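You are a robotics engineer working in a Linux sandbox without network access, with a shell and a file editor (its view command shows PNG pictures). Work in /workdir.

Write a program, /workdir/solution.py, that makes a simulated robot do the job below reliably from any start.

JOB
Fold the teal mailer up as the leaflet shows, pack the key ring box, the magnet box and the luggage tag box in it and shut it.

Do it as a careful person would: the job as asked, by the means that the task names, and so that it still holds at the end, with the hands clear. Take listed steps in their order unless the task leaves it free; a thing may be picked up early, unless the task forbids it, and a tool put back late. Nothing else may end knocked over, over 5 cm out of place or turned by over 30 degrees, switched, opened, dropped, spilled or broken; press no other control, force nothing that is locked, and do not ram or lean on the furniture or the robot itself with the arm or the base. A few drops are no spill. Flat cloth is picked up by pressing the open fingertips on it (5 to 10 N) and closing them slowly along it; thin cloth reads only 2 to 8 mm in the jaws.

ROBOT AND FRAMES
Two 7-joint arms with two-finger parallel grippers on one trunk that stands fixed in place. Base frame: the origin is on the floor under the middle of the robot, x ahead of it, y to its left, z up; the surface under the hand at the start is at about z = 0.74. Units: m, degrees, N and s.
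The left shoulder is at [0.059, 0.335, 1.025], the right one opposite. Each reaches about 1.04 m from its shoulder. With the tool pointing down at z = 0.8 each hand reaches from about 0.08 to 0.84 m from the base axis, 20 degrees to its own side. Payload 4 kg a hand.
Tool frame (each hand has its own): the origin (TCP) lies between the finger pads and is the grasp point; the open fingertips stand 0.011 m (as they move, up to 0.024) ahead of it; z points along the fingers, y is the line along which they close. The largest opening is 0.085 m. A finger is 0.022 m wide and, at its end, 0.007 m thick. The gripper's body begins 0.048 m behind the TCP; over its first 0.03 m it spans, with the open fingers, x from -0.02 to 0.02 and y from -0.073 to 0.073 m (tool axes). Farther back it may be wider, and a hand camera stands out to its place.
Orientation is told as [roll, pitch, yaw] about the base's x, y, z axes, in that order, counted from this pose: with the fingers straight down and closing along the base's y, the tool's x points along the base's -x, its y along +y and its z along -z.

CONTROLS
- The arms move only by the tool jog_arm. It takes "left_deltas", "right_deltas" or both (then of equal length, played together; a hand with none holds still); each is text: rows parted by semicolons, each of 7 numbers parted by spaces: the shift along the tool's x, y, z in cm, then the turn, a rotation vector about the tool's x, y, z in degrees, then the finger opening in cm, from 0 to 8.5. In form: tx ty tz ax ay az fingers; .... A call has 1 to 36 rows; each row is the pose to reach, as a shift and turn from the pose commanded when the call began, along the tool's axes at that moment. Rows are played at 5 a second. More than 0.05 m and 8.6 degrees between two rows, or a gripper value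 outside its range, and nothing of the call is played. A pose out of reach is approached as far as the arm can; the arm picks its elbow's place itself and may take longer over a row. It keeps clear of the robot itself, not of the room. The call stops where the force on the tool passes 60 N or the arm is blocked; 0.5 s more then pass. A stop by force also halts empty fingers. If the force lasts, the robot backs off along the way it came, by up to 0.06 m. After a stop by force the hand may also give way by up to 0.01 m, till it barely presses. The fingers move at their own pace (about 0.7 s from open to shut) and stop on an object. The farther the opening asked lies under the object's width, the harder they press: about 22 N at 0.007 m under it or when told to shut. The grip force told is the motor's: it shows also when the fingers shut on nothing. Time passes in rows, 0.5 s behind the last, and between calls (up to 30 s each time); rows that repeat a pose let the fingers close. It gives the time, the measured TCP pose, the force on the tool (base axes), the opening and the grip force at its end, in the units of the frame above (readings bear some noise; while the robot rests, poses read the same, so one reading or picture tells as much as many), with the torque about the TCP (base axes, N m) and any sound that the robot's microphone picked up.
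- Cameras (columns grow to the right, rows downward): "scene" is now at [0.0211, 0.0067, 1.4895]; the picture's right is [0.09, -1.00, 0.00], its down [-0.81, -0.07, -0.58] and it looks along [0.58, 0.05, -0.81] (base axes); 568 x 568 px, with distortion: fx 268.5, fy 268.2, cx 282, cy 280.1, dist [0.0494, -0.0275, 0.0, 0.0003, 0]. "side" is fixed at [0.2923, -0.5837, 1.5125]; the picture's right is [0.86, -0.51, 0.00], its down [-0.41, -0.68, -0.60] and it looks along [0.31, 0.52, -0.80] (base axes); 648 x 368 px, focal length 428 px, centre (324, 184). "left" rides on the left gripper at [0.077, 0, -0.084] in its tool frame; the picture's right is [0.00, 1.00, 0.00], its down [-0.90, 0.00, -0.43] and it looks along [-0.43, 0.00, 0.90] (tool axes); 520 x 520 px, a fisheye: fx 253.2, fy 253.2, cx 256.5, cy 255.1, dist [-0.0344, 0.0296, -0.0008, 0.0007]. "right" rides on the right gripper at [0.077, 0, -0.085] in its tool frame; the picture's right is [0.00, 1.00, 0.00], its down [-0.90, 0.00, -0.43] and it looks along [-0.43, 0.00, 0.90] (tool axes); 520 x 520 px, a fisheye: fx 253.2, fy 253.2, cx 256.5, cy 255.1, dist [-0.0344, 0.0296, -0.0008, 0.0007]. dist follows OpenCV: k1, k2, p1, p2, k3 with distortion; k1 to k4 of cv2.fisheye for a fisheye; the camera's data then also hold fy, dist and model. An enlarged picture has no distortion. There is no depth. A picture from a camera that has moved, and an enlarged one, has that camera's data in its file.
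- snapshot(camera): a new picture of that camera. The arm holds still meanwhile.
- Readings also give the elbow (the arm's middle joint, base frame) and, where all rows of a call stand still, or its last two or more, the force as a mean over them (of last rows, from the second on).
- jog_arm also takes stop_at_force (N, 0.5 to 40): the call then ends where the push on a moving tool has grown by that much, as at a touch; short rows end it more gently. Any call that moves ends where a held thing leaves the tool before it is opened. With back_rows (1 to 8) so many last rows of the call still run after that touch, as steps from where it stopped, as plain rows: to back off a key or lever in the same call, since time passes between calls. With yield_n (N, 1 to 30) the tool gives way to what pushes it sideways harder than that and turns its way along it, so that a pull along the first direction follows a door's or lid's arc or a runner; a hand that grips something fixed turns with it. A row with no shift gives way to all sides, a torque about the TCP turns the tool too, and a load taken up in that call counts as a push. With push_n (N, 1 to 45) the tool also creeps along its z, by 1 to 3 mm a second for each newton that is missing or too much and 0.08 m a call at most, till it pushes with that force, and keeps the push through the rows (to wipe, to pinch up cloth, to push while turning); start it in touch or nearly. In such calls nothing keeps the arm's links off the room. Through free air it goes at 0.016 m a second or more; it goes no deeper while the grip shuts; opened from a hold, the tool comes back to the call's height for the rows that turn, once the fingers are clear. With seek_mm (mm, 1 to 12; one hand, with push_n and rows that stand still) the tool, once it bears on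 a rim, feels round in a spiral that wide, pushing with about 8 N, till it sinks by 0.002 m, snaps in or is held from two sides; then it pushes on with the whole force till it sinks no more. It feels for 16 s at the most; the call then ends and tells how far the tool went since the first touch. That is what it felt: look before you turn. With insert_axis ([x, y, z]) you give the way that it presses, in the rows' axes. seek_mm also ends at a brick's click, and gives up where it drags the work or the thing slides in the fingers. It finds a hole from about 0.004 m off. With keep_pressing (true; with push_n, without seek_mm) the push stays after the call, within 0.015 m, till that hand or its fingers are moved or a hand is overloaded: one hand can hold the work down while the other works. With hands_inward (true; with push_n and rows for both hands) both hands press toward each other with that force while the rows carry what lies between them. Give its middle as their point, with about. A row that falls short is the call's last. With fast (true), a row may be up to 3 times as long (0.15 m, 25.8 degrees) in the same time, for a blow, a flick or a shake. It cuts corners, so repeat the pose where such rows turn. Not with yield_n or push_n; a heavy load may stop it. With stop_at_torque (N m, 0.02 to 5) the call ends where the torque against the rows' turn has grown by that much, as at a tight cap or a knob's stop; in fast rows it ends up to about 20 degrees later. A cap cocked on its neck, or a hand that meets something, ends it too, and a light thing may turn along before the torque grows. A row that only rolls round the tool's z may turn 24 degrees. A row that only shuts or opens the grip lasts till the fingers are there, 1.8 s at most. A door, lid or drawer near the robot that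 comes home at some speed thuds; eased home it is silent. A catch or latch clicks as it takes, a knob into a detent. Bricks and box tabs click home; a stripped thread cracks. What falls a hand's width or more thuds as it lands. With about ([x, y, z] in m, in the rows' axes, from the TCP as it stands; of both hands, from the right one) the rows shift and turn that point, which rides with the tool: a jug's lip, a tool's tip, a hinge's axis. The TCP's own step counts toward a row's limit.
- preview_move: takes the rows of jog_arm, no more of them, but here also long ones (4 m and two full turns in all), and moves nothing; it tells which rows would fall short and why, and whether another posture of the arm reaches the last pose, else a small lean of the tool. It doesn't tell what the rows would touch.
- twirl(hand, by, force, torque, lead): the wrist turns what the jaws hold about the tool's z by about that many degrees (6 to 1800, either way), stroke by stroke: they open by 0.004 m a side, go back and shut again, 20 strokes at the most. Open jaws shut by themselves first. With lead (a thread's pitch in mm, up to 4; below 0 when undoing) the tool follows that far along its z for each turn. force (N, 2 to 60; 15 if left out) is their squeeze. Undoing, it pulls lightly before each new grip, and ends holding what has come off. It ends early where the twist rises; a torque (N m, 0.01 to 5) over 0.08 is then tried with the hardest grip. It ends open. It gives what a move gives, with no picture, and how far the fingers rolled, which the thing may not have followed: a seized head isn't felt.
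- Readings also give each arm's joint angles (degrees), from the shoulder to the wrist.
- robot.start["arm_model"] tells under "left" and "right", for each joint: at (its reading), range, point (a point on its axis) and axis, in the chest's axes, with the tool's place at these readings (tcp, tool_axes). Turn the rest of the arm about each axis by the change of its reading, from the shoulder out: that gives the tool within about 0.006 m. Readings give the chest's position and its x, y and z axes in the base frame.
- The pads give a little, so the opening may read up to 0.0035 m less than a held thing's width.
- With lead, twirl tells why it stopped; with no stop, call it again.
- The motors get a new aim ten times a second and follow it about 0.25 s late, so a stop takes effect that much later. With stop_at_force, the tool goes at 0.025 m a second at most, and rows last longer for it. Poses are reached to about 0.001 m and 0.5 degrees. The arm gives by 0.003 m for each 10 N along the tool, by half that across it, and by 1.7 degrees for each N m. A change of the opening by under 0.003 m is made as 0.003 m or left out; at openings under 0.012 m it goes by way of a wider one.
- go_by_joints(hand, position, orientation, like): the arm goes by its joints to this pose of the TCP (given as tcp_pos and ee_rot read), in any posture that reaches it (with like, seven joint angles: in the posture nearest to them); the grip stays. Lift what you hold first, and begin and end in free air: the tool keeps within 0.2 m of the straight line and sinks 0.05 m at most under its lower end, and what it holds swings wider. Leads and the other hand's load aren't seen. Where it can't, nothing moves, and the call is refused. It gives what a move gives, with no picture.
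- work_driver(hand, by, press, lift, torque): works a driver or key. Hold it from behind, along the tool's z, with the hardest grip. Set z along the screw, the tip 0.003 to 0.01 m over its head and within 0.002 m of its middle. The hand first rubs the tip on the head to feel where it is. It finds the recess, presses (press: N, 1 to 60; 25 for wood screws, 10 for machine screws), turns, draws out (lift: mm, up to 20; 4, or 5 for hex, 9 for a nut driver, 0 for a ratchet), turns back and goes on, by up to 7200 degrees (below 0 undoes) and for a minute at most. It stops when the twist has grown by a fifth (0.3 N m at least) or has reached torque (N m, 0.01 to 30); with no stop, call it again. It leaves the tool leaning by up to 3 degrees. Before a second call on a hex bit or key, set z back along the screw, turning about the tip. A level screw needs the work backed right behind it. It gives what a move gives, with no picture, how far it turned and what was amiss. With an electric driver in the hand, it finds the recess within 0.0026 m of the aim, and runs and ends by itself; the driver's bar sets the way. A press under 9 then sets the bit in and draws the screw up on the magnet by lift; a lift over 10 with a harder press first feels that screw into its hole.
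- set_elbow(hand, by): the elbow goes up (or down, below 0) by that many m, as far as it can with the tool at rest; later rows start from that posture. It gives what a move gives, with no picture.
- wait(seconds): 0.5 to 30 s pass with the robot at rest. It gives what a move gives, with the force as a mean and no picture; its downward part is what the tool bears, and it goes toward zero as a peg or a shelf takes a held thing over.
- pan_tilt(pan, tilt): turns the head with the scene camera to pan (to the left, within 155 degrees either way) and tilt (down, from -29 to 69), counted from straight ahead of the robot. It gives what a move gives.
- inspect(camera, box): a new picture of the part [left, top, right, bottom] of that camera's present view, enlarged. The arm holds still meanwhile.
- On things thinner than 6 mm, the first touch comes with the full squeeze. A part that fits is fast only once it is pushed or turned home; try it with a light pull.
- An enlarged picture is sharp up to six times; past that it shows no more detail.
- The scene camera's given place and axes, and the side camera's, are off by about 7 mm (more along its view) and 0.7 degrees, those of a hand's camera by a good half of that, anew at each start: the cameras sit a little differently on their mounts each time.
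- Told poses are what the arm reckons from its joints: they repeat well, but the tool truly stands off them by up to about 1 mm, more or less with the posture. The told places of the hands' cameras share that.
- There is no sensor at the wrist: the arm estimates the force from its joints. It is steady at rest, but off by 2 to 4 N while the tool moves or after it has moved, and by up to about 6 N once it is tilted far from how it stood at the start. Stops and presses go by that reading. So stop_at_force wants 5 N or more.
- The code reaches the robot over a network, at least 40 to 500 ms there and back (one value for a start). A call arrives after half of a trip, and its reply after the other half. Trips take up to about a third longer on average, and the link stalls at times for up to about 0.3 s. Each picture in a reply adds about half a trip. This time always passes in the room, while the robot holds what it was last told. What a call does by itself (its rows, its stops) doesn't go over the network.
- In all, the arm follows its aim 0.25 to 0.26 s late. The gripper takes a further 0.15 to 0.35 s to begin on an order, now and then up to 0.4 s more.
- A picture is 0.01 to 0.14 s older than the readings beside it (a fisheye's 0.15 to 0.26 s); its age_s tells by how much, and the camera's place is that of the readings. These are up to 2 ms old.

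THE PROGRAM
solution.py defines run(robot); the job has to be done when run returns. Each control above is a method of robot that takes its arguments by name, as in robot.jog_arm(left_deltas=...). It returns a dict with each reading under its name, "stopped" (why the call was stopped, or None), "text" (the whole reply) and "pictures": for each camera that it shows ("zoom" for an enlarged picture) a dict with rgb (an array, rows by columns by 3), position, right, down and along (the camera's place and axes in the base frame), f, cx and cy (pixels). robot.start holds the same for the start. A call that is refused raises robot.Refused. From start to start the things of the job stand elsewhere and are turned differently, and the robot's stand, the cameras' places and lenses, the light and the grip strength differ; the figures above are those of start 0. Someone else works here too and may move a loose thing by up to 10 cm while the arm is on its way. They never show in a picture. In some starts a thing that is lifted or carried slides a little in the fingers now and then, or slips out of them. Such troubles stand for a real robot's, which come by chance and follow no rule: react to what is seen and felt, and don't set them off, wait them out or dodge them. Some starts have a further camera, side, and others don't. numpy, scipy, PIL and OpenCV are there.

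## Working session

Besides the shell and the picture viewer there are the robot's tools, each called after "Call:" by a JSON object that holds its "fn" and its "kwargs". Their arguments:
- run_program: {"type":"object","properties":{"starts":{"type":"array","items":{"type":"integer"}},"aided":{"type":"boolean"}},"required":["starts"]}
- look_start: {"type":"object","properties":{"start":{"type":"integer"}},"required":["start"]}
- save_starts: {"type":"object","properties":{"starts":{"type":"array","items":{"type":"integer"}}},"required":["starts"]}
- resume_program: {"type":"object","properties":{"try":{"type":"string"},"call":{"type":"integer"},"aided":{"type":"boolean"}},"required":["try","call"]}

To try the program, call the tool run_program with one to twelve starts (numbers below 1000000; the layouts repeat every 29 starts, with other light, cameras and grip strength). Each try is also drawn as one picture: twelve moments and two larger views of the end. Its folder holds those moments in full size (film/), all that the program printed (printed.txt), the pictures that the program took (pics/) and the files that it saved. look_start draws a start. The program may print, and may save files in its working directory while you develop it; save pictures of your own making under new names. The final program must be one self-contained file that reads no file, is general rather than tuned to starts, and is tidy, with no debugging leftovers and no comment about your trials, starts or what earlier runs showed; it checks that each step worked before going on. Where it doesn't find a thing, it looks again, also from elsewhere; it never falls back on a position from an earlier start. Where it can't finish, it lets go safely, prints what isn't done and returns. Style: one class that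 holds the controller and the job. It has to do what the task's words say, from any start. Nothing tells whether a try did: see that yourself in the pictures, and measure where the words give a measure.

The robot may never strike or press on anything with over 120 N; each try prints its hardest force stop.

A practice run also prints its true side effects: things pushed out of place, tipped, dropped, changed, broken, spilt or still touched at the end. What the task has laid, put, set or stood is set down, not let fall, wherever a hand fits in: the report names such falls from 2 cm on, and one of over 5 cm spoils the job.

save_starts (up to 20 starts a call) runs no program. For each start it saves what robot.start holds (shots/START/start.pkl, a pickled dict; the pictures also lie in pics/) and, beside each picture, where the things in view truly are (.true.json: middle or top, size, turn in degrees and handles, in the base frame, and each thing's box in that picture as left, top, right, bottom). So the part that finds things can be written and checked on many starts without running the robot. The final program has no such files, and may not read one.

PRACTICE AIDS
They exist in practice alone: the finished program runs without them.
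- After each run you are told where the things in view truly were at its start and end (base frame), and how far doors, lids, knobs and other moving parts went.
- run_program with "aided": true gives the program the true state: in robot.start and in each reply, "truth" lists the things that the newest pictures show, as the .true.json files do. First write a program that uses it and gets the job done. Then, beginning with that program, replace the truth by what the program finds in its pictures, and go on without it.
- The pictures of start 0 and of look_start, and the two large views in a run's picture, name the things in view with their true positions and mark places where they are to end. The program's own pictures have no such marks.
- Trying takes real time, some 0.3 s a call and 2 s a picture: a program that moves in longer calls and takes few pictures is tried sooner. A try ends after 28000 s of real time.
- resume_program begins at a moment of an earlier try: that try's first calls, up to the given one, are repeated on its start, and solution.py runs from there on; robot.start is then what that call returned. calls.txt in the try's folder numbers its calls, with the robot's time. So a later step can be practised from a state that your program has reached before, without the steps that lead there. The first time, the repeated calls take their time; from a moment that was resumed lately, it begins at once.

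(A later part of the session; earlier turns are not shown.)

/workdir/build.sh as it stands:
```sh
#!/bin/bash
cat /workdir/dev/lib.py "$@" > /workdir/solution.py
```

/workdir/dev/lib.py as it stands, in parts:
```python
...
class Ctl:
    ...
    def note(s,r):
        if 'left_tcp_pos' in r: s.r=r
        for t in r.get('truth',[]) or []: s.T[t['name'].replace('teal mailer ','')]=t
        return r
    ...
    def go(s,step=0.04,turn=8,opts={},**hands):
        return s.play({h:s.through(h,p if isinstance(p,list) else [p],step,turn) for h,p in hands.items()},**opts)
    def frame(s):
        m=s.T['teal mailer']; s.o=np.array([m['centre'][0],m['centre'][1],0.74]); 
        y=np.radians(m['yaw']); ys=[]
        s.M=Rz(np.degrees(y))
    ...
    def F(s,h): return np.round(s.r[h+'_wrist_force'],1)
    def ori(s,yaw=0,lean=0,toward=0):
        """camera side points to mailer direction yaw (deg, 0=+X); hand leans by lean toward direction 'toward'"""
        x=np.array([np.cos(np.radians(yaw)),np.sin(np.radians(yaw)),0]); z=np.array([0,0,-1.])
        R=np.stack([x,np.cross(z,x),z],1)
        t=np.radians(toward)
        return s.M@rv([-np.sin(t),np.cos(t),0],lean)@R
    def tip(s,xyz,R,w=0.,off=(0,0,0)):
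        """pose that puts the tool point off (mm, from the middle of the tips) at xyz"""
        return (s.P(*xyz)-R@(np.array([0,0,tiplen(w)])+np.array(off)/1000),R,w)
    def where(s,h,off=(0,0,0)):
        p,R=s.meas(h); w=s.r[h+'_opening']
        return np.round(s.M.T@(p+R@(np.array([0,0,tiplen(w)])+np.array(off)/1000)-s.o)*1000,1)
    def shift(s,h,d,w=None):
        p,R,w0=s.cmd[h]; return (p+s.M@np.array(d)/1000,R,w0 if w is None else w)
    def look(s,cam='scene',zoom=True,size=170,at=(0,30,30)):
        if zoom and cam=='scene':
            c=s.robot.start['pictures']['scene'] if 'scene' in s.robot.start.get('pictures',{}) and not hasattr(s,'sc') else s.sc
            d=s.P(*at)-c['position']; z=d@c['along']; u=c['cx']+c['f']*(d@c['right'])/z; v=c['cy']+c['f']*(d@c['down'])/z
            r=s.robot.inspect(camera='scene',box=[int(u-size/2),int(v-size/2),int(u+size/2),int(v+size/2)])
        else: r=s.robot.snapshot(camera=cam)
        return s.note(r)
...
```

Call:
{"fn": "run_program", "kwargs": {"starts": [8], "aided": true}}

```text
start 8: the program ran to its end; ended at 53 s after 44 calls; force stops 0; side effects: gift mailer is still touched; gift mailer front is still touched; picture: runs/008_start8/film.png
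truly, at the start (base frame, m): teal mailer middle [0.459, 0.048, 0.741], turned -89.0 degrees; key ring box middle [0.623, 0.255, 0.748], turned -148.0 degrees; teal mailer inside top [0.463, 0.048, 0.743], turned -89.0 degrees; magnet box middle [0.521, -0.246, 0.748], turned -138.0 degrees; luggage tag box middle [0.626, 0.408, 0.748], turned 128.0 degrees; teal mailer right back ear middle [0.543, -0.068, 0.741], turned to 0.0 degrees (shut 90.0, open 0.0); teal mailer right wall top middle [0.462, -0.117, 0.741], turned to -0.0 degrees (shut 90.0, open 0.0); teal mailer right outer wall middle [0.461, -0.082, 0.741], turned to -0.0 degrees (shut 90.0, open 0.0); teal mailer right inner wall middle [0.463, -0.151, 0.741], turned to -0.0 degrees (shut 90.0, open 0.0); teal mailer right lid wing middle [0.625, -0.059, 0.741], turned to 0.0 degrees (shut 90.0, open 0.0); teal mailer back wall middle [0.542, 0.049, 0.741], turned to -0.0 degrees (shut 90.0, open 0.0); teal mailer right front ear middle [0.38, -0.071, 0.741], turned to -0.0 degrees (shut 90.0, open 0.0); teal mailer lid middle [0.623, 0.051, 0.741], turned to -0.0 degrees (shut 90.0, open 0.0); teal mailer front wall middle [0.376, 0.046, 0.741], turned to 0.0 degrees (shut 90.0, open 0.0); teal mailer left inner wall middle [0.455, 0.247, 0.741], turned to -0.0 degrees (shut 90.0, open 0.0); teal mailer tuck flap middle [0.701, 0.052, 0.741], turned to -0.0 degrees (shut 90.0, open 0.0)
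truly, at the end (base frame, m): teal mailer middle [0.463, 0.043, 0.741], turned -88.0 degrees; key ring box middle [0.623, 0.255, 0.748], turned -148.0 degrees; teal mailer inside top [0.467, 0.044, 0.743], turned -88.0 degrees; magnet box middle [0.521, -0.246, 0.748], turned -138.0 degrees; luggage tag box middle [0.626, 0.408, 0.748], turned 128.0 degrees; teal mailer front wall middle [0.381, 0.041, 0.744], turned to 4.9 degrees (shut 90.0, open 0.0); teal mailer back wall middle [0.546, 0.046, 0.741], turned to 0.0 degrees (shut 90.0, open 0.0); teal mailer left outer wall middle [0.459, 0.173, 0.742], turned to 0.0 degrees (shut 90.0, open 0.0); teal mailer right front ear middle [0.386, -0.077, 0.744], turned to 0.0 degrees (shut 90.0, open 0.0); teal mailer left front ear middle [0.378, 0.158, 0.744], turned to 0.0 degrees (shut 90.0, open 0.0); teal mailer left back ear middle [0.541, 0.163, 0.742], turned to 0.0 degrees (shut 90.0, open 0.0); teal mailer left wall top middle [0.458, 0.208, 0.742], turned to -0.0 degrees (shut 90.0, open 0.0); teal mailer right outer wall middle [0.467, -0.087, 0.742], turned to 0.0 degrees (shut 90.0, open 0.0); teal mailer left inner wall middle [0.457, 0.242, 0.742], turned to -0.0 degrees (shut 90.0, open 0.0); teal mailer lid middle [0.628, 0.049, 0.741], turned to -0.0 degrees (shut 90.0, open 0.0); teal mailer right back ear middle [0.548, -0.071, 0.742], turned to 0.0 degrees (shut 90.0, open 0.0)
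truly, parts that move: teal mailer right back ear turns from 90 (shut) to 0 (open) degrees: 0 at the start, 0 to 0 on the way, 0 at the end; teal mailer right wall top turns from 90 (shut) to 0 (open) degrees: -0 at the start, -0 to -0 on the way, -0 at the end; teal mailer right outer wall turns from 90 (shut) to 0 (open) degrees: -0 at the start, -0 to -0 on the way, 0 at the end; teal mailer right inner wall turns from 90 (shut) to 0 (open) degrees: -0 at the start, -0 to -0 on the way, -0 at the end; teal mailer right lid wing turns from 90 (shut) to 0 (open) degrees: 0 at the start, 0 to 0 on the way, 0 at the end; teal mailer back wall turns from 90 (shut) to 0 (open) degrees: -0 at the start, -0 to -0 on the way, 0 at the end; teal mailer right front ear turns from 90 (shut) to 0 (open) degrees: -0 at the start, -0 to -0 on the way, 0 at the end; teal mailer lid turns from 90 (shut) to 0 (open) degrees: -0 at the start, -0 to -0 on the way, -0 at the end
hold [-17.6   1.4   3.2] [-3.7  5.2 20.3] t: 7.8
left_tcp_pos: [0.4597, 0.0778, 0.7642]
left_ee_rot: [-30.1, -0.2, 1.3]
left_wrist_force: [-3.7, 5.2, 20.3]
left_mean force: [-3.02, 4.01, 16.05]
left_still pressing with: 20
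left_ft_torque: [0.26, -0.02, 0.0]
left_opening: 0.0
left_finger_force: 18.6
left_joint angles: [37.6, 49.0, 35.2, 115.
180 0 touch R [  29.7 -130.6   -0.4] [ 0.1 -0.7 -1.1]
edge False [  30.2 -117.9   -0.1] [-3.9 -0.2 -0.8] [-2.8  5.2 19.8]
[  30.7 -117.3   -0.1] [-5.6 -1.9  0.5]
[  30.9 -117.2    1.4] [-5.7 -1.2 -1.2]
[  31.5 -115.7    4.7] [-5.  -2.7 -1. ]
4.3 [0.463, 0.044, 0.741]
180 -4 touch R [  30.5 -129.9    0. ] [-0.5 -0.8 -1.1]
edge False [  30.4 -116.7    0.1] [-3.   0.5  0. ] [-0.8  4.3 20.3]
[  30.4 -116.5    0.2] [-4.4  0.4  0. ]
[  30.6 -116.1    1.8] [-5.4 -1.  -1.7]
[  30.9 -115.6    5.6] [-3.  -0.9 -1.9]
5.5 [0.463, 0.044, 0.741]
180 4 touch R [  30.  -130.    -0.1] [ 0.5 -0.3 -1.2]
edge False [  30.  -115.9    0.1] [-1.2  0.9 -0.5] [-0.6  4.3 20.7]
[  29.9 -115.5    0.1] [-3.3  0.6 -0.4]
[  29.8 -115.4    2.4] [-3.1  0.7 -1.4]
[  30. -115.    6.] [-3.6 -0.4 -1.3]
5.8 [0.463, 0.044, 0.741]
90 0 touch R [  29.4 -129.9   -0.2] [0.4 0.7 0.4]
edge True [  30.4 -120.9   -0.1] [-1.7 -1.1 -0.3] [-0.4  3.8 20.4]
[  30.3 -120.9    0.1] [-4.7 -1.2 -1.5]
[  30.2 -121.1    2.2] [-4.3 -0.1 -3.3]
[  30.3 -120.8    5.6] [-4.9  0.4 -2.5]
5.2 [0.463, 0.043, 0.741]
90 -3 touch R [  28.9 -130.3    0.3] [ 0.2  1.  -1.1]
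edge True [  29.5 -121.1    0.4] [-1.5 -0.6 -1.8] [-0.4  3.8 20.4]
[  29.5 -121.     0.6] [-4.3 -0.8 -1.4]
[  29.3 -121.     3. ] [-3.6 -0.4 -1.4]
[  29.5 -120.8    6.2] [-2.9 -1.1 -2.6]
4.9 [0.463, 0.043, 0.741]
```

```bash
cd /workdir; cat >> dev/lib.py <<'E'
    def press(s,h,n,rows=4):
        R=s.cmd[h][1]
        return s.go(opts=dict(push_n=n,keep_pressing=True,insert_axis=[float(v) for v in R.T@np.array([0,0,-1.])]),**{h:[tuple(s.cmd[h])]*rows})
    def hold(s,h,xy,R,n=20,w=0.):
        s.go(**{h:s.tip((*xy,12),R,w)})
        s.go(step=0.002,opts=dict(stop_at_force=8),**{h:s.tip((*xy,-5),R,w)})
        return s.press(h,n)
E
cat > dev/e3.py <<'E'
def run(robot):
    c=Ctl(robot); c.frame()
    RL=c.ori(-90,40,170)
    RR=c.ori(-90,0,-90)
    c.go(left=c.tip((-30,25,60),RL),right=c.tip((50,-135,60),RR))
    c.hold('left',(-30,25),RL);print('hold',c.where('left'),c.F('left'))
    c.go(right=c.tip((50,-132,8),RR))
    r=c.go(right=c.tip((50,-132,-5),RR),step=0.002,opts=dict(stop_at_force=5))
    def pos(th):
        t=np.radians(th)
        if th<=90: return (50,-51.5-63*np.cos(t)-1.5*np.sin(t)-11,max(63*np.sin(t)-18,min(8,th)))
        return (50,-51.5-47*np.cos(t)-1.5*np.sin(t)-11,1.5+47*np.sin(t)-1.5*np.cos(t))
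    c.go(right=[c.tip((50,-122.5,0),RR),c.tip((50,-122,6),RR),c.tip((50,-121,12),RR)],step=0.002)
    print(c.where('right'),c.F('right'))
    for th in [30,60,90,110,130]:
        c.go(right=[c.tip(pos(a),RR) for a in range(20,th+1,10)],step=0.01)
        c.look(); a=c.T['front wall']['now']; f=c.F('right')
        c.go(right=[c.tip(pos(a),RR) for a in range(th,9,-10)],step=0.01)
        c.look(); b=c.T['front wall']['now']
        c.note(robot.wait(seconds=5)); c.look()
        print(th,'held',a,f,'released',b,'later',c.T['front wall']['now'],c.T['teal mailer']['centre'],c.r['t'])
E
./build.sh dev/e3.py
```

```text
(no output)
```

Call:
{"fn": "run_program", "kwargs": {"starts": [8], "aided": true}}

```text
start 8: the program ran to its end; ended at 74 s after 37 calls; force stops 0; side effects: gift mailer is still touched; picture: runs/009_start8/film.png
truly, at the start (base frame, m): teal mailer middle [0.459, 0.048, 0.741], turned -89.0 degrees; key ring box middle [0.623, 0.255, 0.748], turned -148.0 degrees; teal mailer inside top [0.463, 0.048, 0.743], turned -89.0 degrees; magnet box middle [0.521, -0.246, 0.748], turned -138.0 degrees; luggage tag box middle [0.626, 0.408, 0.748], turned 128.0 degrees; teal mailer right back ear middle [0.543, -0.068, 0.741], turned to 0.0 degrees (shut 90.0, open 0.0); teal mailer right wall top middle [0.462, -0.117, 0.741], turned to -0.0 degrees (shut 90.0, open 0.0); teal mailer right outer wall middle [0.461, -0.082, 0.741], turned to -0.0 degrees (shut 90.0, open 0.0); teal mailer right inner wall middle [0.463, -0.151, 0.741], turned to -0.0 degrees (shut 90.0, open 0.0); teal mailer right lid wing middle [0.625, -0.059, 0.741], turned to 0.0 degrees (shut 90.0, open 0.0); teal mailer back wall middle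 [0.542, 0.049, 0.741], turned to -0.0 degrees (shut 90.0, open 0.0); teal mailer right front ear middle [0.38, -0.071, 0.741], turned to -0.0 degrees (shut 90.0, open 0.0); teal mailer lid middle [0.623, 0.051, 0.741], turned to -0.0 degrees (shut 90.0, open 0.0); teal mailer front wall middle [0.376, 0.046, 0.741], turned to 0.0 degrees (shut 90.0, open 0.0); teal mailer left inner wall middle [0.455, 0.247, 0.741], turned to -0.0 degrees (shut 90.0, open 0.0); teal mailer tuck flap middle [0.701, 0.052, 0.741], turned to -0.0 degrees (shut 90.0, open 0.0)
truly, at the end (base frame, m): teal mailer middle [0.461, 0.047, 0.741], turned -88.0 degrees; key ring box middle [0.623, 0.255, 0.748], turned -148.0 degrees; teal mailer inside top [0.465, 0.047, 0.743], turned -88.0 degrees; magnet box middle [0.521, -0.246, 0.748], turned -138.0 degrees; luggage tag box middle [0.626, 0.408, 0.748], turned 128.0 degrees; teal mailer front wall middle [0.378, 0.045, 0.742], turned to 1.2 degrees (shut 90.0, open 0.0); teal mailer back wall middle [0.544, 0.049, 0.741], turned to 0.0 degrees (shut 90.0, open 0.0); teal mailer right front ear middle [0.383, -0.073, 0.742], turned to 0.0 degrees (shut 90.0, open 0.0); teal mailer left outer wall middle [0.458, 0.177, 0.742], turned to 0.0 degrees (shut 90.0, open 0.0); teal mailer left back ear middle [0.539, 0.167, 0.742], turned to 0.0 degrees (shut 90.0, open 0.0); teal mailer left wall top middle [0.457, 0.212, 0.742], turned to -0.0 degrees (shut 90.0, open 0.0); teal mailer left front ear middle [0.376, 0.162, 0.742], turned to 0.0 degrees (shut 90.0, open 0.0); teal mailer lid middle [0.626, 0.051, 0.741], turned to -0.0 degrees (shut 90.0, open 0.0); teal mailer left lid wing middle [0.622, 0.161, 0.742], turned to 0.0 degrees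 (shut 90.0, open 0.0); teal mailer right outer wall middle [0.465, -0.083, 0.742], turned to 0.0 degrees (shut 90.0, open 0.0); teal mailer left inner wall middle [0.456, 0.246, 0.742], turned to -0.0 degrees (shut 90.0, open 0.0)
truly, parts that move: teal mailer right back ear turns from 90 (shut) to 0 (open) degrees: 0 at the start, 0 to 0 on the way, 0 at the end; teal mailer right wall top turns from 90 (shut) to 0 (open) degrees: -0 at the start, -0 to -0 on the way, -0 at the end; teal mailer right outer wall turns from 90 (shut) to 0 (open) degrees: -0 at the start, -0 to -0 on the way, 0 at the end; teal mailer right inner wall turns from 90 (shut) to 0 (open) degrees: -0 at the start, -0 to -0 on the way, -0 at the end; teal mailer right lid wing turns from 90 (shut) to 0 (open) degrees: 0 at the start, 0 to 0 on the way, 0 at the end; teal mailer back wall turns from 90 (shut) to 0 (open) degrees: -0 at the start, -0 to -0 on the way, 0 at the end; teal mailer right front ear turns from 90 (shut) to 0 (open) degrees: -0 at the start, -0 to -0 on the way, 0 at the end; teal mailer lid turns from 90 (shut) to 0 (open) degrees: -0 at the start, -0 to -0 on the way, -0 at the end
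hold [-30.   25.    5.4] [-5.2  2.1 21.3]
[  49.6 -120.    11.6] [-0.2  0.7 -1.5]
30 held 1.2 [-0.8 -0.8 -0.8] released 1.2 later 1.2 [0.461, 0.047, 0.741] 21.4
60 held 1.2 [-1.5 -1.9 -0.9] released 1.2 later 1.2 [0.461, 0.047, 0.741] 32.0
90 held 1.2 [-0.6 -0.9 -1.1] released 1.2 later 1.2 [0.461, 0.047, 0.741] 45.0
110 held 1.2 [-0.3 -2.  -0.9] released 1.2 later 1.2 [0.461, 0.047, 0.741] 58.8
130 held 1.2 [-0.9  0.2 -2.1] released 1.2 later 1.2 [0.461, 0.047, 0.741] 73.5
```

```bash
cd /workdir; cat > dev/e3.py <<'E'
def run(robot):
    c=Ctl(robot); c.frame()
    RL=c.ori(-90,40,170)
    RR=c.ori(-90,0,-90)
    c.go(left=c.tip((-30,25,60),RL),right=c.tip((50,-135,60),RR))
    c.hold('left',(-30,25),RL);print('hold',c.where('left'),c.F('left'))
    c.go(right=c.tip((50,-132,8),RR))
    r=c.go(right=c.tip((50,-132,-5),RR),step=0.002,opts=dict(stop_at_force=5))
    r=c.go(right=c.shift('right',(0,14,0)),step=0.002,opts=dict(stop_at_force=7))
    print('edge',r['stopped'] is not None,c.where('right'),c.F('right'))
    x0,y0,z0=c.where('right')
    def arc(th,d=2.5):
        t=np.radians(th); L=63-d
        return (x0,y0+63-L*np.cos(t)-1.5*np.sin(t),z0+1.5+L*np.sin(t)-1.5*np.cos(t))
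    a=0
    for th in [0,6,12,20,30,40]:
        c.go(right=[c.tip(arc(t),RR) for t in np.linspace(a,th,4)],step=0.01); a=th
        c.look(); print(th,c.T['front wall']['now'],c.F('right'),c.where('right'),np.round(arc(th),1),c.T['teal mailer']['centre'])
    c.go(right=c.shift('right',(0,-25,0)),step=0.005)
    c.look(); print('released',c.T['front wall']['now'])
    def pos(th):
        t=np.radians(th)
        if th<=90: return (50,-50-63*np.cos(t)-1.5*np.sin(t)-11,max(63*np.sin(t)-18,min(8,th)))
        return (50,-50-47*np.cos(t)-1.5*np.sin(t)-11,1.5+47*np.sin(t)-1.5*np.cos(t))
    for th in [60,90,110,130]:
        a=int(c.T['front wall']['now'])-5
        c.go(right=c.tip(np.array(pos(a))+[0,-6,0],RR))
        c.go(right=[c.tip(pos(a),RR) for a in np.linspace(a,th,10)],step=0.01)
        c.look(); a=c.T['front wall']['now']; f=c.F('right')
        c.go(right=[c.tip(np.array(pos(a))+[0,-6,0],RR) for a in range(th,9,-10)],step=0.01)
        c.look(); b=c.T['front wall']['now']
        c.note(robot.wait(seconds=5)); c.look()
        print(th,'held',a,f,'released',b,'later',c.T['front wall']['now'],c.T['teal mailer']['centre'],c.r['t'])
E
./build.sh dev/e3.py
```

```text
(no output)
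```

Call:
{"fn": "run_program", "kwargs": {"starts": [8], "aided": true}}

```text
start 8: the program ran to its end; ended at 80 s after 49 calls; force stops 0; side effects: gift mailer is still touched; picture: runs/010_start8/film.png
truly, at the start (base frame, m): teal mailer middle [0.459, 0.048, 0.741], turned -89.0 degrees; key ring box middle [0.623, 0.255, 0.748], turned -148.0 degrees; teal mailer inside top [0.463, 0.048, 0.743], turned -89.0 degrees; magnet box middle [0.521, -0.246, 0.748], turned -138.0 degrees; luggage tag box middle [0.626, 0.408, 0.748], turned 128.0 degrees; teal mailer right back ear middle [0.543, -0.068, 0.741], turned to 0.0 degrees (shut 90.0, open 0.0); teal mailer right wall top middle [0.462, -0.117, 0.741], turned to -0.0 degrees (shut 90.0, open 0.0); teal mailer right outer wall middle [0.461, -0.082, 0.741], turned to -0.0 degrees (shut 90.0, open 0.0); teal mailer right inner wall middle [0.463, -0.151, 0.741], turned to -0.0 degrees (shut 90.0, open 0.0); teal mailer right lid wing middle [0.625, -0.059, 0.741], turned to 0.0 degrees (shut 90.0, open 0.0); teal mailer back wall middle [0.542, 0.049, 0.741], turned to -0.0 degrees (shut 90.0, open 0.0); teal mailer right front ear middle [0.38, -0.071, 0.741], turned to -0.0 degrees (shut 90.0, open 0.0); teal mailer lid middle [0.623, 0.051, 0.741], turned to -0.0 degrees (shut 90.0, open 0.0); teal mailer front wall middle [0.376, 0.046, 0.741], turned to 0.0 degrees (shut 90.0, open 0.0); teal mailer left inner wall middle [0.455, 0.247, 0.741], turned to -0.0 degrees (shut 90.0, open 0.0); teal mailer tuck flap middle [0.701, 0.052, 0.741], turned to -0.0 degrees (shut 90.0, open 0.0)
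truly, at the end (base frame, m): teal mailer middle [0.463, 0.047, 0.741], turned -88.0 degrees; key ring box middle [0.623, 0.255, 0.748], turned -148.0 degrees; teal mailer inside top [0.467, 0.047, 0.743], turned -88.0 degrees; magnet box middle [0.521, -0.246, 0.748], turned -138.0 degrees; luggage tag box middle [0.626, 0.408, 0.748], turned 128.0 degrees; teal mailer front wall middle [0.38, 0.044, 0.742], turned to 0.5 degrees (shut 90.0, open 0.0); teal mailer back wall middle [0.546, 0.05, 0.741], turned to 0.0 degrees (shut 90.0, open 0.0); teal mailer left outer wall middle [0.458, 0.177, 0.742], turned to 0.0 degrees (shut 90.0, open 0.0); teal mailer left back ear middle [0.54, 0.167, 0.742], turned to 0.0 degrees (shut 90.0, open 0.0); teal mailer right front ear middle [0.385, -0.074, 0.742], turned to 0.0 degrees (shut 90.0, open 0.0); teal mailer left wall top middle [0.457, 0.211, 0.742], turned to -0.0 degrees (shut 90.0, open 0.0); teal mailer left front ear middle [0.377, 0.161, 0.742], turned to 0.0 degrees (shut 90.0, open 0.0); teal mailer lid middle [0.627, 0.053, 0.741], turned to -0.0 degrees (shut 90.0, open 0.0); teal mailer left lid wing middle [0.623, 0.163, 0.742], turned to 0.0 degrees (shut 90.0, open 0.0); teal mailer left inner wall middle [0.455, 0.245, 0.742], turned to -0.0 degrees (shut 90.0, open 0.0); teal mailer right outer wall middle [0.467, -0.083, 0.742], turned to 0.0 degrees (shut 90.0, open 0.0)
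truly, parts that move: teal mailer right back ear turns from 90 (shut) to 0 (open) degrees: 0 at the start, 0 to 0 on the way, 0 at the end; teal mailer right wall top turns from 90 (shut) to 0 (open) degrees: -0 at the start, -0 to -0 on the way, -0 at the end; teal mailer right outer wall turns from 90 (shut) to 0 (open) degrees: -0 at the start, -0 to -0 on the way, 0 at the end; teal mailer right inner wall turns from 90 (shut) to 0 (open) degrees: -0 at the start, -0 to -0 on the way, -0 at the end; teal mailer right lid wing turns from 90 (shut) to 0 (open) degrees: 0 at the start, 0 to 0 on the way, 0 at the end; teal mailer back wall turns from 90 (shut) to 0 (open) degrees: -0 at the start, -0 to -0 on the way, 0 at the end; teal mailer right front ear turns from 90 (shut) to 0 (open) degrees: -0 at the start, -0 to -0 on the way, 0 at the end; teal mailer lid turns from 90 (shut) to 0 (open) degrees: -0 at the start, -0 to -0 on the way, -0 at the end
hold [-29.7  25.3   5.3] [-5.6  2.1 21.5]
edge False [  51.6 -121.9   -0.1] [-6.  -1.3  1.3]
0 -0.0 [-5.2 -0.7  1.2] [  51.7 -121.8   -0.1] [  51.6 -119.4   -0.1] [0.462, 0.047, 0.741]
6 3.8 [-3.2 -1.8 -2.1] [  52.2 -120.9    4.8] [  51.6 -119.2    6.2] [0.462, 0.047, 0.741]
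12 0.5 [-0.2 -1.6 -0.1] [  50.8 -117.8   12.3] [  51.6 -118.4   12.5] [0.462, 0.047, 0.741]
20 0.5 [-0.1  0.2 -0.8] [  51.5 -115.3   20.4] [  51.6 -116.3   20.7] [0.462, 0.047, 0.741]
30 0.5 [-1.8 -1.1 -1.6] [  50.9 -111.2   30.8] [  51.6 -112.    30.4] [0.462, 0.047, 0.741]
40 0.5 [-0.5 -1.2 -1.5] [  51.6 -105.9   38.9] [  51.6 -106.2   39.1] [0.462, 0.047, 0.741]
released 0.5
60 held 0.5 [-0.5 -1.1 -1.1] released 0.5 later 0.5 [0.462, 0.047, 0.741] 34.8
90 held 0.5 [-0.9 -1.6 -0.7] released 0.5 later 0.5 [0.463, 0.047, 0.741] 49.1
110 held 0.5 [-1.1 -0.2  0.6] released 0.5 later 0.5 [0.463, 0.047, 0.741] 64.3
130 held 0.5 [-0.4  0.3 -0.6] released 0.5 later 0.5 [0.463, 0.047, 0.741] 79.7
```

```bash
cd /workdir; cat > dev/e3.py <<'E'
def run(robot):
    c=Ctl(robot); c.frame()
    RL=c.ori(-90,25,150)
    RR=c.ori(0,0,-90)
    RR=c.ori(-90,0,-90)
    c.go(left=c.tip((0,20,60),RL),right=c.tip((30,-135,60),RR))
    c.hold('left',(0,20),RL,n=35);print('hold',c.where('left'),c.F('left'))
    c.go(right=c.tip((30,-132,8),RR))
    r=c.go(right=c.tip((30,-132,-5),RR),step=0.002,opts=dict(stop_at_force=5))
    r=c.go(right=c.shift('right',(0,14,0)),step=0.002,opts=dict(stop_at_force=7))
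    print('edge',r['stopped'] is not None,c.where('right'),c.F('right'))
    x0,y0,z0=c.where('right')
    def arc(th,d=5):
        t=np.radians(th); L=63-d
        return (x0,y0+63-L*np.cos(t)-1.5*np.sin(t),z0+1.5+L*np.sin(t)-1.5*np.cos(t))
    a=0
    for th in [0,4,8,12,20,30,40]:
        c.go(right=[c.tip(arc(t),RR) for t in np.linspace(a,th,4)],step=0.01); a=th
        c.look(); print(th,c.T['front wall']['now'],c.F('right'),c.where('right'),np.round(arc(th),1),c.T['teal mailer']['centre'],c.where('left'),c.F('left'))
    c.go(right=c.shift('right',(0,-25,0)),step=0.005)
    c.look(); print('released',c.T['front wall']['now'])
    if c.T['front wall']['now']<5: return
    def pos(th):
        t=np.radians(th)
        if th<=90: return (50,-50-63*np.cos(t)-1.5*np.sin(t)-11,max(63*np.sin(t)-18,min(8,th)))
        return (50,-50-47*np.cos(t)-1.5*np.sin(t)-11,1.5+47*np.sin(t)-1.5*np.cos(t))
    for th in [60,90,110]:
        a=int(c.T['front wall']['now'])-5
        c.go(right=c.tip(np.array(pos(a))+[0,-6,0],RR))
        c.go(right=[c.tip(pos(a),RR) for a in np.linspace(a,th,10)],step=0.01)
        c.look(); a=c.T['front wall']['now']; f=c.F('right')
        c.go(right=[c.tip(np.array(pos(a))+[0,-6,0],RR) for a in range(th,9,-10)],step=0.01)
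        c.look(); b=c.T['front wall']['now']
        c.note(robot.wait(seconds=5)); c.look()
        print(th,'held',a,f,'released',b,'later',c.T['front wall']['now'],c.T['teal mailer']['centre'],c.r['t'])
E
./build.sh dev/e3.py
```

```text
(no output)
```

Call:
{"fn": "run_program", "kwargs": {"starts": [8], "aided": true}}

```text
start 8: the program ran to its end; ended at 25 s after 23 calls; force stops 0; side effects: gift mailer is still touched; picture: runs/011_start8/film.png
truly, at the start (base frame, m): teal mailer middle [0.459, 0.048, 0.741], turned -89.0 degrees; key ring box middle [0.623, 0.255, 0.748], turned -148.0 degrees; teal mailer inside top [0.463, 0.048, 0.743], turned -89.0 degrees; magnet box middle [0.521, -0.246, 0.748], turned -138.0 degrees; luggage tag box middle [0.626, 0.408, 0.748], turned 128.0 degrees; teal mailer right back ear middle [0.543, -0.068, 0.741], turned to 0.0 degrees (shut 90.0, open 0.0); teal mailer right wall top middle [0.462, -0.117, 0.741], turned to -0.0 degrees (shut 90.0, open 0.0); teal mailer right outer wall middle [0.461, -0.082, 0.741], turned to -0.0 degrees (shut 90.0, open 0.0); teal mailer right inner wall middle [0.463, -0.151, 0.741], turned to -0.0 degrees (shut 90.0, open 0.0); teal mailer right lid wing middle [0.625, -0.059, 0.741], turned to 0.0 degrees (shut 90.0, open 0.0); teal mailer back wall middle [0.542, 0.049, 0.741], turned to -0.0 degrees (shut 90.0, open 0.0); teal mailer right front ear middle [0.38, -0.071, 0.741], turned to -0.0 degrees (shut 90.0, open 0.0); teal mailer lid middle [0.623, 0.051, 0.741], turned to -0.0 degrees (shut 90.0, open 0.0); teal mailer front wall middle [0.376, 0.046, 0.741], turned to 0.0 degrees (shut 90.0, open 0.0); teal mailer left inner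 wall middle [0.455, 0.247, 0.741], turned to -0.0 degrees (shut 90.0, open 0.0); teal mailer tuck flap middle [0.701, 0.052, 0.741], turned to -0.0 degrees (shut 90.0, open 0.0)
truly, at the end (base frame, m): teal mailer middle [0.462, 0.047, 0.741], turned -89.0 degrees; key ring box middle [0.623, 0.255, 0.748], turned -148.0 degrees; teal mailer inside top [0.466, 0.047, 0.743], turned -89.0 degrees; magnet box middle [0.521, -0.246, 0.748], turned -138.0 degrees; luggage tag box middle [0.626, 0.408, 0.748], turned 128.0 degrees; teal mailer back wall middle [0.545, 0.049, 0.741], turned to 0.0 degrees (shut 90.0, open 0.0); teal mailer front wall middle [0.379, 0.045, 0.742], turned to 0.0 degrees (shut 90.0, open 0.0); teal mailer right front ear middle [0.383, -0.073, 0.742], turned to 0.0 degrees (shut 90.0, open 0.0); teal mailer left back ear middle [0.541, 0.166, 0.742], turned to 0.0 degrees (shut 90.0, open 0.0); teal mailer left outer wall middle [0.459, 0.177, 0.742], turned to 0.0 degrees (shut 90.0, open 0.0); teal mailer right back ear middle [0.546, -0.069, 0.742], turned to 0.0 degrees (shut 90.0, open 0.0); teal mailer lid middle [0.626, 0.05, 0.741], turned to -0.0 degrees (shut 90.0, open 0.0); teal mailer right outer wall middle [0.465, -0.083, 0.742], turned to 0.0 degrees (shut 90.0, open 0.0); teal mailer left front ear middle [0.377, 0.162, 0.742], turned to 0.0 degrees (shut 90.0, open 0.0); teal mailer left wall top middle [0.458, 0.212, 0.742], turned to -0.0 degrees (shut 90.0, open 0.0); teal mailer left lid wing middle [0.623, 0.16, 0.742], turned to 0.0 degrees (shut 90.0, open 0.0)
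truly, parts that move: teal mailer right back ear turns from 90 (shut) to 0 (open) degrees: 0 at the start, 0 to 0 on the way, 0 at the end; teal mailer right wall top turns from 90 (shut) to 0 (open) degrees: -0 at the start, -0 to -0 on the way, -0 at the end; teal mailer right outer wall turns from 90 (shut) to 0 (open) degrees: -0 at the start, -0 to -0 on the way, 0 at the end; teal mailer right inner wall turns from 90 (shut) to 0 (open) degrees: -0 at the start, -0 to -0 on the way, -0 at the end; teal mailer right lid wing turns from 90 (shut) to 0 (open) degrees: 0 at the start, 0 to 0 on the way, 0 at the end; teal mailer back wall turns from 90 (shut) to 0 (open) degrees: -0 at the start, -0 to -0 on the way, 0 at the end; teal mailer right front ear turns from 90 (shut) to 0 (open) degrees: -0 at the start, -0 to -0 on the way, 0 at the end; teal mailer lid turns from 90 (shut) to 0 (open) degrees: -0 at the start, -0 to -0 on the way, -0 at the end
hold [-0.5 20.5  4.4] [-9.8  7.4 35.3]
edge False [  30.7 -123.1   -0.1] [-5.  -1.4  0.8]
0 0.0 [-5.6 -1.   0.8] [  30.8 -123.1   -0.1] [  30.7 -118.1   -0.1] [0.461, 0.047, 0.741] [-0.3 22.4  4.4] [-5.8  5.2 34.2]
4 2.0 [-6.6 -1.2 -2.1] [  31.2 -122.7    1.9] [  30.7 -118.1    3.9] [0.461, 0.047, 0.741] [-0.1 22.8  4.4] [-5.5  4.9 34.1]
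8 6.0 [-6.1 -0.7 -1.6] [  31.3 -122.4    6.3] [  30.7 -117.7    8. ] [0.461, 0.047, 0.741] [-0.1 22.9  4.4] [-5.4  4.7 33.9]
12 8.8 [-6.6 -1.6 -3.4] [  31.3 -121.8    9.2] [  30.7 -117.1   12. ] [0.462, 0.047, 0.741] [-0.  23.   4.4] [-5.2  4.6 33.8]
20 0.0 [ 0.6 -0.2 -2. ] [  30.9 -114.9   19.9] [  30.7 -115.1   19.8] [0.462, 0.047, 0.741] [-0.  23.   4.4] [-5.3  4.8 34. ]
30 0.0 [-1.  -1.6 -1.4] [  31.1 -111.6   29.4] [  30.7 -111.1   29.1] [0.462, 0.047, 0.741] [ 0.3 23.1  4.2] [-5.1  4.7 34.1]
40 0.0 [-0.4 -0.4 -1.2] [  30.3 -105.6   37.4] [  30.7 -105.5   37.5] [0.462, 0.047, 0.741] [ 0.3 23.1  4.2] [-5.2  4.5 33.9]
released 0.0
```

```bash
cd /workdir; cat > dev/e3.py <<'E'
def extra(r): return [l for l in r['text'].split('\n') if not any(k in l for k in ['tcp_pos','ee_rot','wrist_force','torque','opening','finger_force','joint','elbow','chest','head pan','t: '])]
def run(robot):
    c=Ctl(robot); c.frame()
    RL=c.ori(-90,25,150)
    RR=c.ori(-90,0,-90)
    c.go(left=c.tip((0,20,60),RL),right=c.tip((30,-135,60),RR))
    c.hold('left',(0,20),RL,n=35);print('hold',c.where('left'),c.F('left'))
    c.go(right=c.tip((30,-132,8),RR))
    r=c.go(right=c.tip((30,-132,-5),RR),step=0.002,opts=dict(stop_at_force=5))
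    for z in [-2,-4,-6,0]:
        r=c.go(right=[c.tip((30,-132,z),RR)]*3); print(z,c.where('right'),c.F('right'),extra(r))
    for y in [-124,-121,-118,-115,-112,-123]:
        r=c.go(right=[c.tip((30,y,0),RR)]*3,step=0.002); print(y,c.where('right'),c.F('right'),c.r['right_ee_rot'],c.where('left'),c.F('left'),extra(r))
    ax=[float(v) for v in RR.T@c.M@np.array([0,1,0.])]
    r=c.go(right=[tuple(c.cmd['right'])]*4,opts=dict(push_n=12,insert_axis=ax,keep_pressing=True)); print('push',c.where('right'),c.F('right'),extra(r))
    for k in range(7):
        r=c.go(right=c.shift('right',(0,0,5)),step=0.002,opts=dict(push_n=12,insert_axis=ax,keep_pressing=True))
        c.look(); print(c.T['front wall']['now'],c.where('right'),c.F('right'),c.T['teal mailer']['centre'],c.where('left'),c.F('left'))
        if k>0 and c.T['front wall']['now']<2: break
E
./build.sh dev/e3.py
```

```text
(no output)
```

Call:
{"fn": "run_program", "kwargs": {"starts": [8], "aided": true}}

```text
start 8: the program ran to its end; ended at 32 s after 25 calls; force stops 0; side effects: gift mailer is still touched; picture: runs/012_start8/film.png
truly, at the start (base frame, m): teal mailer middle [0.459, 0.048, 0.741], turned -89.0 degrees; key ring box middle [0.623, 0.255, 0.748], turned -148.0 degrees; teal mailer inside top [0.463, 0.048, 0.743], turned -89.0 degrees; magnet box middle [0.521, -0.246, 0.748], turned -138.0 degrees; luggage tag box middle [0.626, 0.408, 0.748], turned 128.0 degrees; teal mailer right back ear middle [0.543, -0.068, 0.741], turned to 0.0 degrees (shut 90.0, open 0.0); teal mailer right wall top middle [0.462, -0.117, 0.741], turned to -0.0 degrees (shut 90.0, open 0.0); teal mailer right outer wall middle [0.461, -0.082, 0.741], turned to -0.0 degrees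 (shut 90.0, open 0.0); teal mailer right inner wall middle [0.463, -0.151, 0.741], turned to -0.0 degrees (shut 90.0, open 0.0); teal mailer right lid wing middle [0.625, -0.059, 0.741], turned to 0.0 degrees (shut 90.0, open 0.0); teal mailer back wall middle [0.542, 0.049, 0.741], turned to -0.0 degrees (shut 90.0, open 0.0); teal mailer right front ear middle [0.38, -0.071, 0.741], turned to -0.0 degrees (shut 90.0, open 0.0); teal mailer lid middle [0.623, 0.051, 0.741], turned to -0.0 degrees (shut 90.0, open 0.0); teal mailer front wall middle [0.376, 0.046, 0.741], turned to 0.0 degrees (shut 90.0, open 0.0); teal mailer left inner wall middle [0.455, 0.247, 0.741], turned to -0.0 degrees (shut 90.0, open 0.0); teal mailer tuck flap middle [0.701, 0.052, 0.741], turned to -0.0 degrees (shut 90.0, open 0.0)
truly, at the end (base frame, m): teal mailer middle [0.466, 0.047, 0.741], turned -88.0 degrees; key ring box middle [0.623, 0.255, 0.748], turned -148.0 degrees; teal mailer inside top [0.47, 0.047, 0.743], turned -88.0 degrees; magnet box middle [0.521, -0.246, 0.748], turned -138.0 degrees; luggage tag box middle [0.626, 0.408, 0.748], turned 128.0 degrees; teal mailer front wall middle [0.383, 0.044, 0.742], turned to 0.1 degrees (shut 90.0, open 0.0); teal mailer back wall middle [0.549, 0.049, 0.742], turned to 0.0 degrees (shut 90.0, open 0.0); teal mailer right front ear middle [0.388, -0.073, 0.742], turned to 0.0 degrees (shut 90.0, open 0.0); teal mailer left back ear middle [0.544, 0.167, 0.742], turned to 0.1 degrees (shut 90.0, open 0.0); teal mailer left outer wall middle [0.462, 0.177, 0.742], turned to 0.0 degrees (shut 90.0, open 0.0); teal mailer right back ear middle [0.551, -0.068, 0.742], turned to 0.0 degrees (shut 90.0, open 0.0); teal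 mailer lid middle [0.63, 0.052, 0.742], turned to -0.0 degrees (shut 90.0, open 0.0); teal mailer right outer wall middle [0.469, -0.083, 0.742], turned to 0.0 degrees (shut 90.0, open 0.0); teal mailer left front ear middle [0.381, 0.162, 0.742], turned to 0.0 degrees (shut 90.0, open 0.0); teal mailer left wall top middle [0.461, 0.212, 0.742], turned to -0.0 degrees (shut 90.0, open 0.0); teal mailer left lid wing middle [0.627, 0.162, 0.742], turned to 0.0 degrees (shut 90.0, open 0.0)
truly, parts that move: teal mailer right back ear turns from 90 (shut) to 0 (open) degrees: 0 at the start, 0 to 0 on the way, 0 at the end; teal mailer right wall top turns from 90 (shut) to 0 (open) degrees: -0 at the start, -0 to -0 on the way, -0 at the end; teal mailer right outer wall turns from 90 (shut) to 0 (open) degrees: -0 at the start, -0 to -0 on the way, 0 at the end; teal mailer right inner wall turns from 90 (shut) to 0 (open) degrees: -0 at the start, -0 to -0 on the way, -0 at the end; teal mailer right lid wing turns from 90 (shut) to 0 (open) degrees: 0 at the start, 0 to 0 on the way, 0 at the end; teal mailer back wall turns from 90 (shut) to 0 (open) degrees: -0 at the start, -0 to -0 on the way, 0 at the end; teal mailer right front ear turns from 90 (shut) to 0 (open) degrees: -0 at the start, -0 to -0 on the way, 0 at the end; teal mailer lid turns from 90 (shut) to 0 (open) degrees: -0 at the start, -0 to -0 on the way, -0 at the end
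132.3   -0.3] [-0.4 -1.7  2.7] ['left_mean force: [-9.88, 6.87, 35.35]', 'left_still pressing with: 35', 'right_mean force: [-0.35, -1.73, 2.61]']
-4 [  29.9 -132.3   -0.3] [-1.7 -3.1  7.7] ['left_mean force: [-9.76, 6.78, 35.23]', 'left_still pressing with: 35', 'right_mean force: [-1.6, -3.11, 7.57]']
-6 [  29.9 -132.3   -0.3] [-2.2 -2.7 11.5] ['left_mean force: [-9.63, 6.69, 35.12]', 'left_still pressing with: 35', 'right_mean force: [-2.23, -2.69, 11.5]']
0 [  31.  -131.7   -0. ] [ 0.  -0.5 -1.5] ['left_mean force: [-9.82, 6.67, 35.33]', 'left_still pressing with: 35', 'right_mean force: [0.05, -0.5, -1.2]']
-124 [  30.2 -124.6   -0.3] [-1.7 -1.1 -2. ] [0.1, 0.0, 0.8] [-0.3 21.   4.4] [-8.3  5.2 34.5] ['left_mean force: [-8.32, 5.25, 34.8]', 'left_still pressing with: 35', 'right_mean force: [-1.29, -0.8, -1.73]']
-121 [  30.3 -124.4   -0.3] [-6.  -1.3 -1.2] [0.0, 0.4, 0.9] [-0.2 21.1  4.4] [-7.8  5.3 34.4] ['left_mean force: [-7.97, 5.03, 34.5]', 'left_still pressing with: 35', 'right_mean force: [-5.98, -1.18, -1.22]']
-118 [  31.1 -123.4   -0.1] [-9.5 -3.3  0. ] [-0.3, 0.5, 1.2] [-0.1 22.2  4.4] [-6.9  4.2 34.1] ['left_mean force: [-6.81, 4.2, 33.98]', 'left_still pressing with: 35', 'right_mean force: [-9.35, -3.1, 0.06]']
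-115 [  31.2 -121.6   -0.3] [-10.7  -2.8   1.2] [-0.3, 0.7, 1.2] [-0.  24.1  4.3] [-4.8  4.5 34.6] ['left_mean force: [-4.78, 4.36, 33.97]', 'left_still pressing with: 35', 'right_mean force: [-10.54, -2.86, 1.11]']
-112 [  31.4 -119.3   -0. ] [-12.5  -4.3   2.3] [-0.3, 0.7, 1.2] [-0.2 26.2  4.1] [-2.5  3.7 33.1] ['left_mean force: [-2.5, 3.73, 33.08]', 'left_still pressing with: 35', 'right_mean force: [-12.5, -4.13, 2.27]']
-123 [  29.9 -123.     0.3] [-0.1 -1.3 -1.1] [0.0, -0.1, 1.0] [-0.1 26.3  4.1] [-2.7  3.9 33.2] ['left_mean force: [-2.77, 3.79, 33.19]', 'left_still pressing with: 35', 'right_mean force: [-0.03, -1.06, -1.05]']
push [  31.  -118.8    0.1] [-11.9  -3.4   2. ] ['left_mean force: [-2.5, 3.73, 32.86]', 'left_still pressing with: 35', 'right_mean force: [-7.77, -2.05, 1.41]', 'right_still pressing with: 12']
2.5 [  31.1 -118.8    2.6] [-12.8  -1.9  -2.2] [0.465, 0.047, 0.741] [-0.  26.4  4.1] [-3.1  4.2 34.9]
6.8 [  30.9 -118.3    7.6] [-10.1  -1.6  -2.5] [0.465, 0.047, 0.741] [-0.  26.5  4.1] [-2.8  4.1 34.8]
11.2 [  31.4 -117.2   12.2] [-10.6  -0.7  -2.4] [0.465, 0.047, 0.741] [-0.  26.6  4.1] [-3.   4.  34.8]
0.1 [  30.4 -108.7   19.2] [ 0.  -0.6 -2.3] [0.466, 0.047, 0.741] [ 0.1 26.6  4.2] [-2.8  3.7 34.8]
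```

```bash
cd /workdir; cat > dev/e3.py <<'E'
def run(robot):
    c=Ctl(robot); c.frame()
    at=(250,-100)
    def touch(R,w=0.,off=(0,0,0)):
        c.go(right=c.tip((*at,30),R,w,off)); c.go(right=c.tip((*at,12),R,w,off))
        c.go(right=c.tip((*at,-8),R,w,off),step=0.002,opts=dict(stop_at_force=5))
        c.go(right=[c.shift('right',(0,0,-1.5))]*2)
        z=c.where('right',off)[2]; f=c.F('right')[2]
        c.go(right=c.shift('right',(0,0,25)))
        return '%.1f(%.0fN)'%(z,f)
    c.go(right=c.tip((*at,80),c.ori(180,0,0),0))
    print('x side',[(a,touch(c.ori(180,a,0))) for a in (0,8,16,25,35,45,55)])
    c.go(right=c.tip((*at,80),c.ori(90,0,0),0))
    print('y side',[(a,touch(c.ori(90,a,0))) for a in (0,8,16,25,35,45)])
    print('open, from inner corner',[(a,touch(c.ori(90,a,0),0.085,(0,42.5,0))) for a in (0,8,25,45)])
E
./build.sh dev/e3.py
```

```text
(no output)
```

Call:
{"fn": "run_program", "kwargs": {"starts": [8], "aided": true}}

```text
start 8: the program ran to its end; ended at 103 s after 87 calls; force stops 0; side effects: none; picture: runs/013_start8/film.png
truly, at the start (base frame, m): teal mailer middle [0.459, 0.048, 0.741], turned -89.0 degrees; key ring box middle [0.623, 0.255, 0.748], turned -148.0 degrees; teal mailer inside top [0.463, 0.048, 0.743], turned -89.0 degrees; magnet box middle [0.521, -0.246, 0.748], turned -138.0 degrees; luggage tag box middle [0.626, 0.408, 0.748], turned 128.0 degrees; teal mailer right back ear middle [0.543, -0.068, 0.741], turned to 0.0 degrees (shut 90.0, open 0.0); teal mailer right wall top middle [0.462, -0.117, 0.741], turned to -0.0 degrees (shut 90.0, open 0.0); teal mailer right outer wall middle [0.461, -0.082, 0.741], turned to -0.0 degrees (shut 90.0, open 0.0); teal mailer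 right inner wall middle [0.463, -0.151, 0.741], turned to -0.0 degrees (shut 90.0, open 0.0); teal mailer right lid wing middle [0.625, -0.059, 0.741], turned to 0.0 degrees (shut 90.0, open 0.0); teal mailer back wall middle [0.542, 0.049, 0.741], turned to -0.0 degrees (shut 90.0, open 0.0); teal mailer right front ear middle [0.38, -0.071, 0.741], turned to -0.0 degrees (shut 90.0, open 0.0); teal mailer lid middle [0.623, 0.051, 0.741], turned to -0.0 degrees (shut 90.0, open 0.0); teal mailer front wall middle [0.376, 0.046, 0.741], turned to 0.0 degrees (shut 90.0, open 0.0); teal mailer left inner wall middle [0.455, 0.247, 0.741], turned to -0.0 degrees (shut 90.0, open 0.0); teal mailer tuck flap middle [0.701, 0.052, 0.741], turned to -0.0 degrees (shut 90.0, open 0.0)
truly, at the end (base frame, m): teal mailer middle [0.459, 0.048, 0.741], turned -89.0 degrees; key ring box middle [0.623, 0.255, 0.748], turned -148.0 degrees; teal mailer inside top [0.463, 0.048, 0.743], turned -89.0 degrees; magnet box middle [0.521, -0.246, 0.748], turned -138.0 degrees; luggage tag box middle [0.626, 0.408, 0.748], turned 128.0 degrees; teal mailer right inner wall middle [0.463, -0.151, 0.741], turned to -0.0 degrees (shut 90.0, open 0.0); teal mailer right front ear middle [0.38, -0.071, 0.741], turned to -0.0 degrees (shut 90.0, open 0.0); teal mailer right wall top middle [0.462, -0.117, 0.741], turned to -0.0 degrees (shut 90.0, open 0.0); teal mailer right outer wall middle [0.461, -0.082, 0.741], turned to -0.0 degrees (shut 90.0, open 0.0); teal mailer right back ear middle [0.543, -0.068, 0.741], turned to 0.0 degrees (shut 90.0, open 0.0); teal mailer front wall middle [0.376, 0.046, 0.741], turned to 0.0 degrees (shut 90.0, open 0.0); teal mailer right lid wing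 middle [0.625, -0.059, 0.741], turned to 0.0 degrees (shut 90.0, open 0.0); teal mailer back wall middle [0.542, 0.049, 0.741], turned to -0.0 degrees (shut 90.0, open 0.0); teal mailer left inner wall middle [0.455, 0.247, 0.741], turned to -0.0 degrees (shut 90.0, open 0.0); teal mailer left front ear middle [0.375, 0.164, 0.741], turned to -0.0 degrees (shut 90.0, open 0.0); teal mailer left wall top middle [0.456, 0.213, 0.741], turned to -0.0 degrees (shut 90.0, open 0.0)
truly, parts that move: teal mailer right back ear turns from 90 (shut) to 0 (open) degrees: 0 at the start, 0 to 0 on the way, 0 at the end; teal mailer right wall top turns from 90 (shut) to 0 (open) degrees: -0 at the start, -0 to -0 on the way, -0 at the end; teal mailer right outer wall turns from 90 (shut) to 0 (open) degrees: -0 at the start, -0 to -0 on the way, -0 at the end; teal mailer right inner wall turns from 90 (shut) to 0 (open) degrees: -0 at the start, -0 to -0 on the way, -0 at the end; teal mailer right lid wing turns from 90 (shut) to 0 (open) degrees: 0 at the start, 0 to 0 on the way, 0 at the end; teal mailer back wall turns from 90 (shut) to 0 (open) degrees: -0 at the start, -0 to -0 on the way, -0 at the end; teal mailer right front ear turns from 90 (shut) to 0 (open) degrees: -0 at the start, -0 to -0 on the way, -0 at the end; teal mailer lid turns from 90 (shut) to 0 (open) degrees: -0 at the start, -0 to -0 on the way, -0 at the end
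x side [(0, '-0.3(1N)'), (8, '1.2(3N)'), (16, '2.6(3N)'), (25, '4.4(3N)'), (35, '6.0(3N)'), (45, '7.4(5N)'), (55, '8.8(5N)')]
y side [(0, '-0.5(2N)'), (8, '0.3(5N)'), (16, '1.0(4N)'), (25, '1.5(4N)'), (35, '2.2(3N)'), (45, '3.0(7N)')]
open, from inner corner [(0, '-0.2(2N)'), (8, '0.4(3N)'), (25, '1.1(5N)'), (45, '3.2(3N)')]
```

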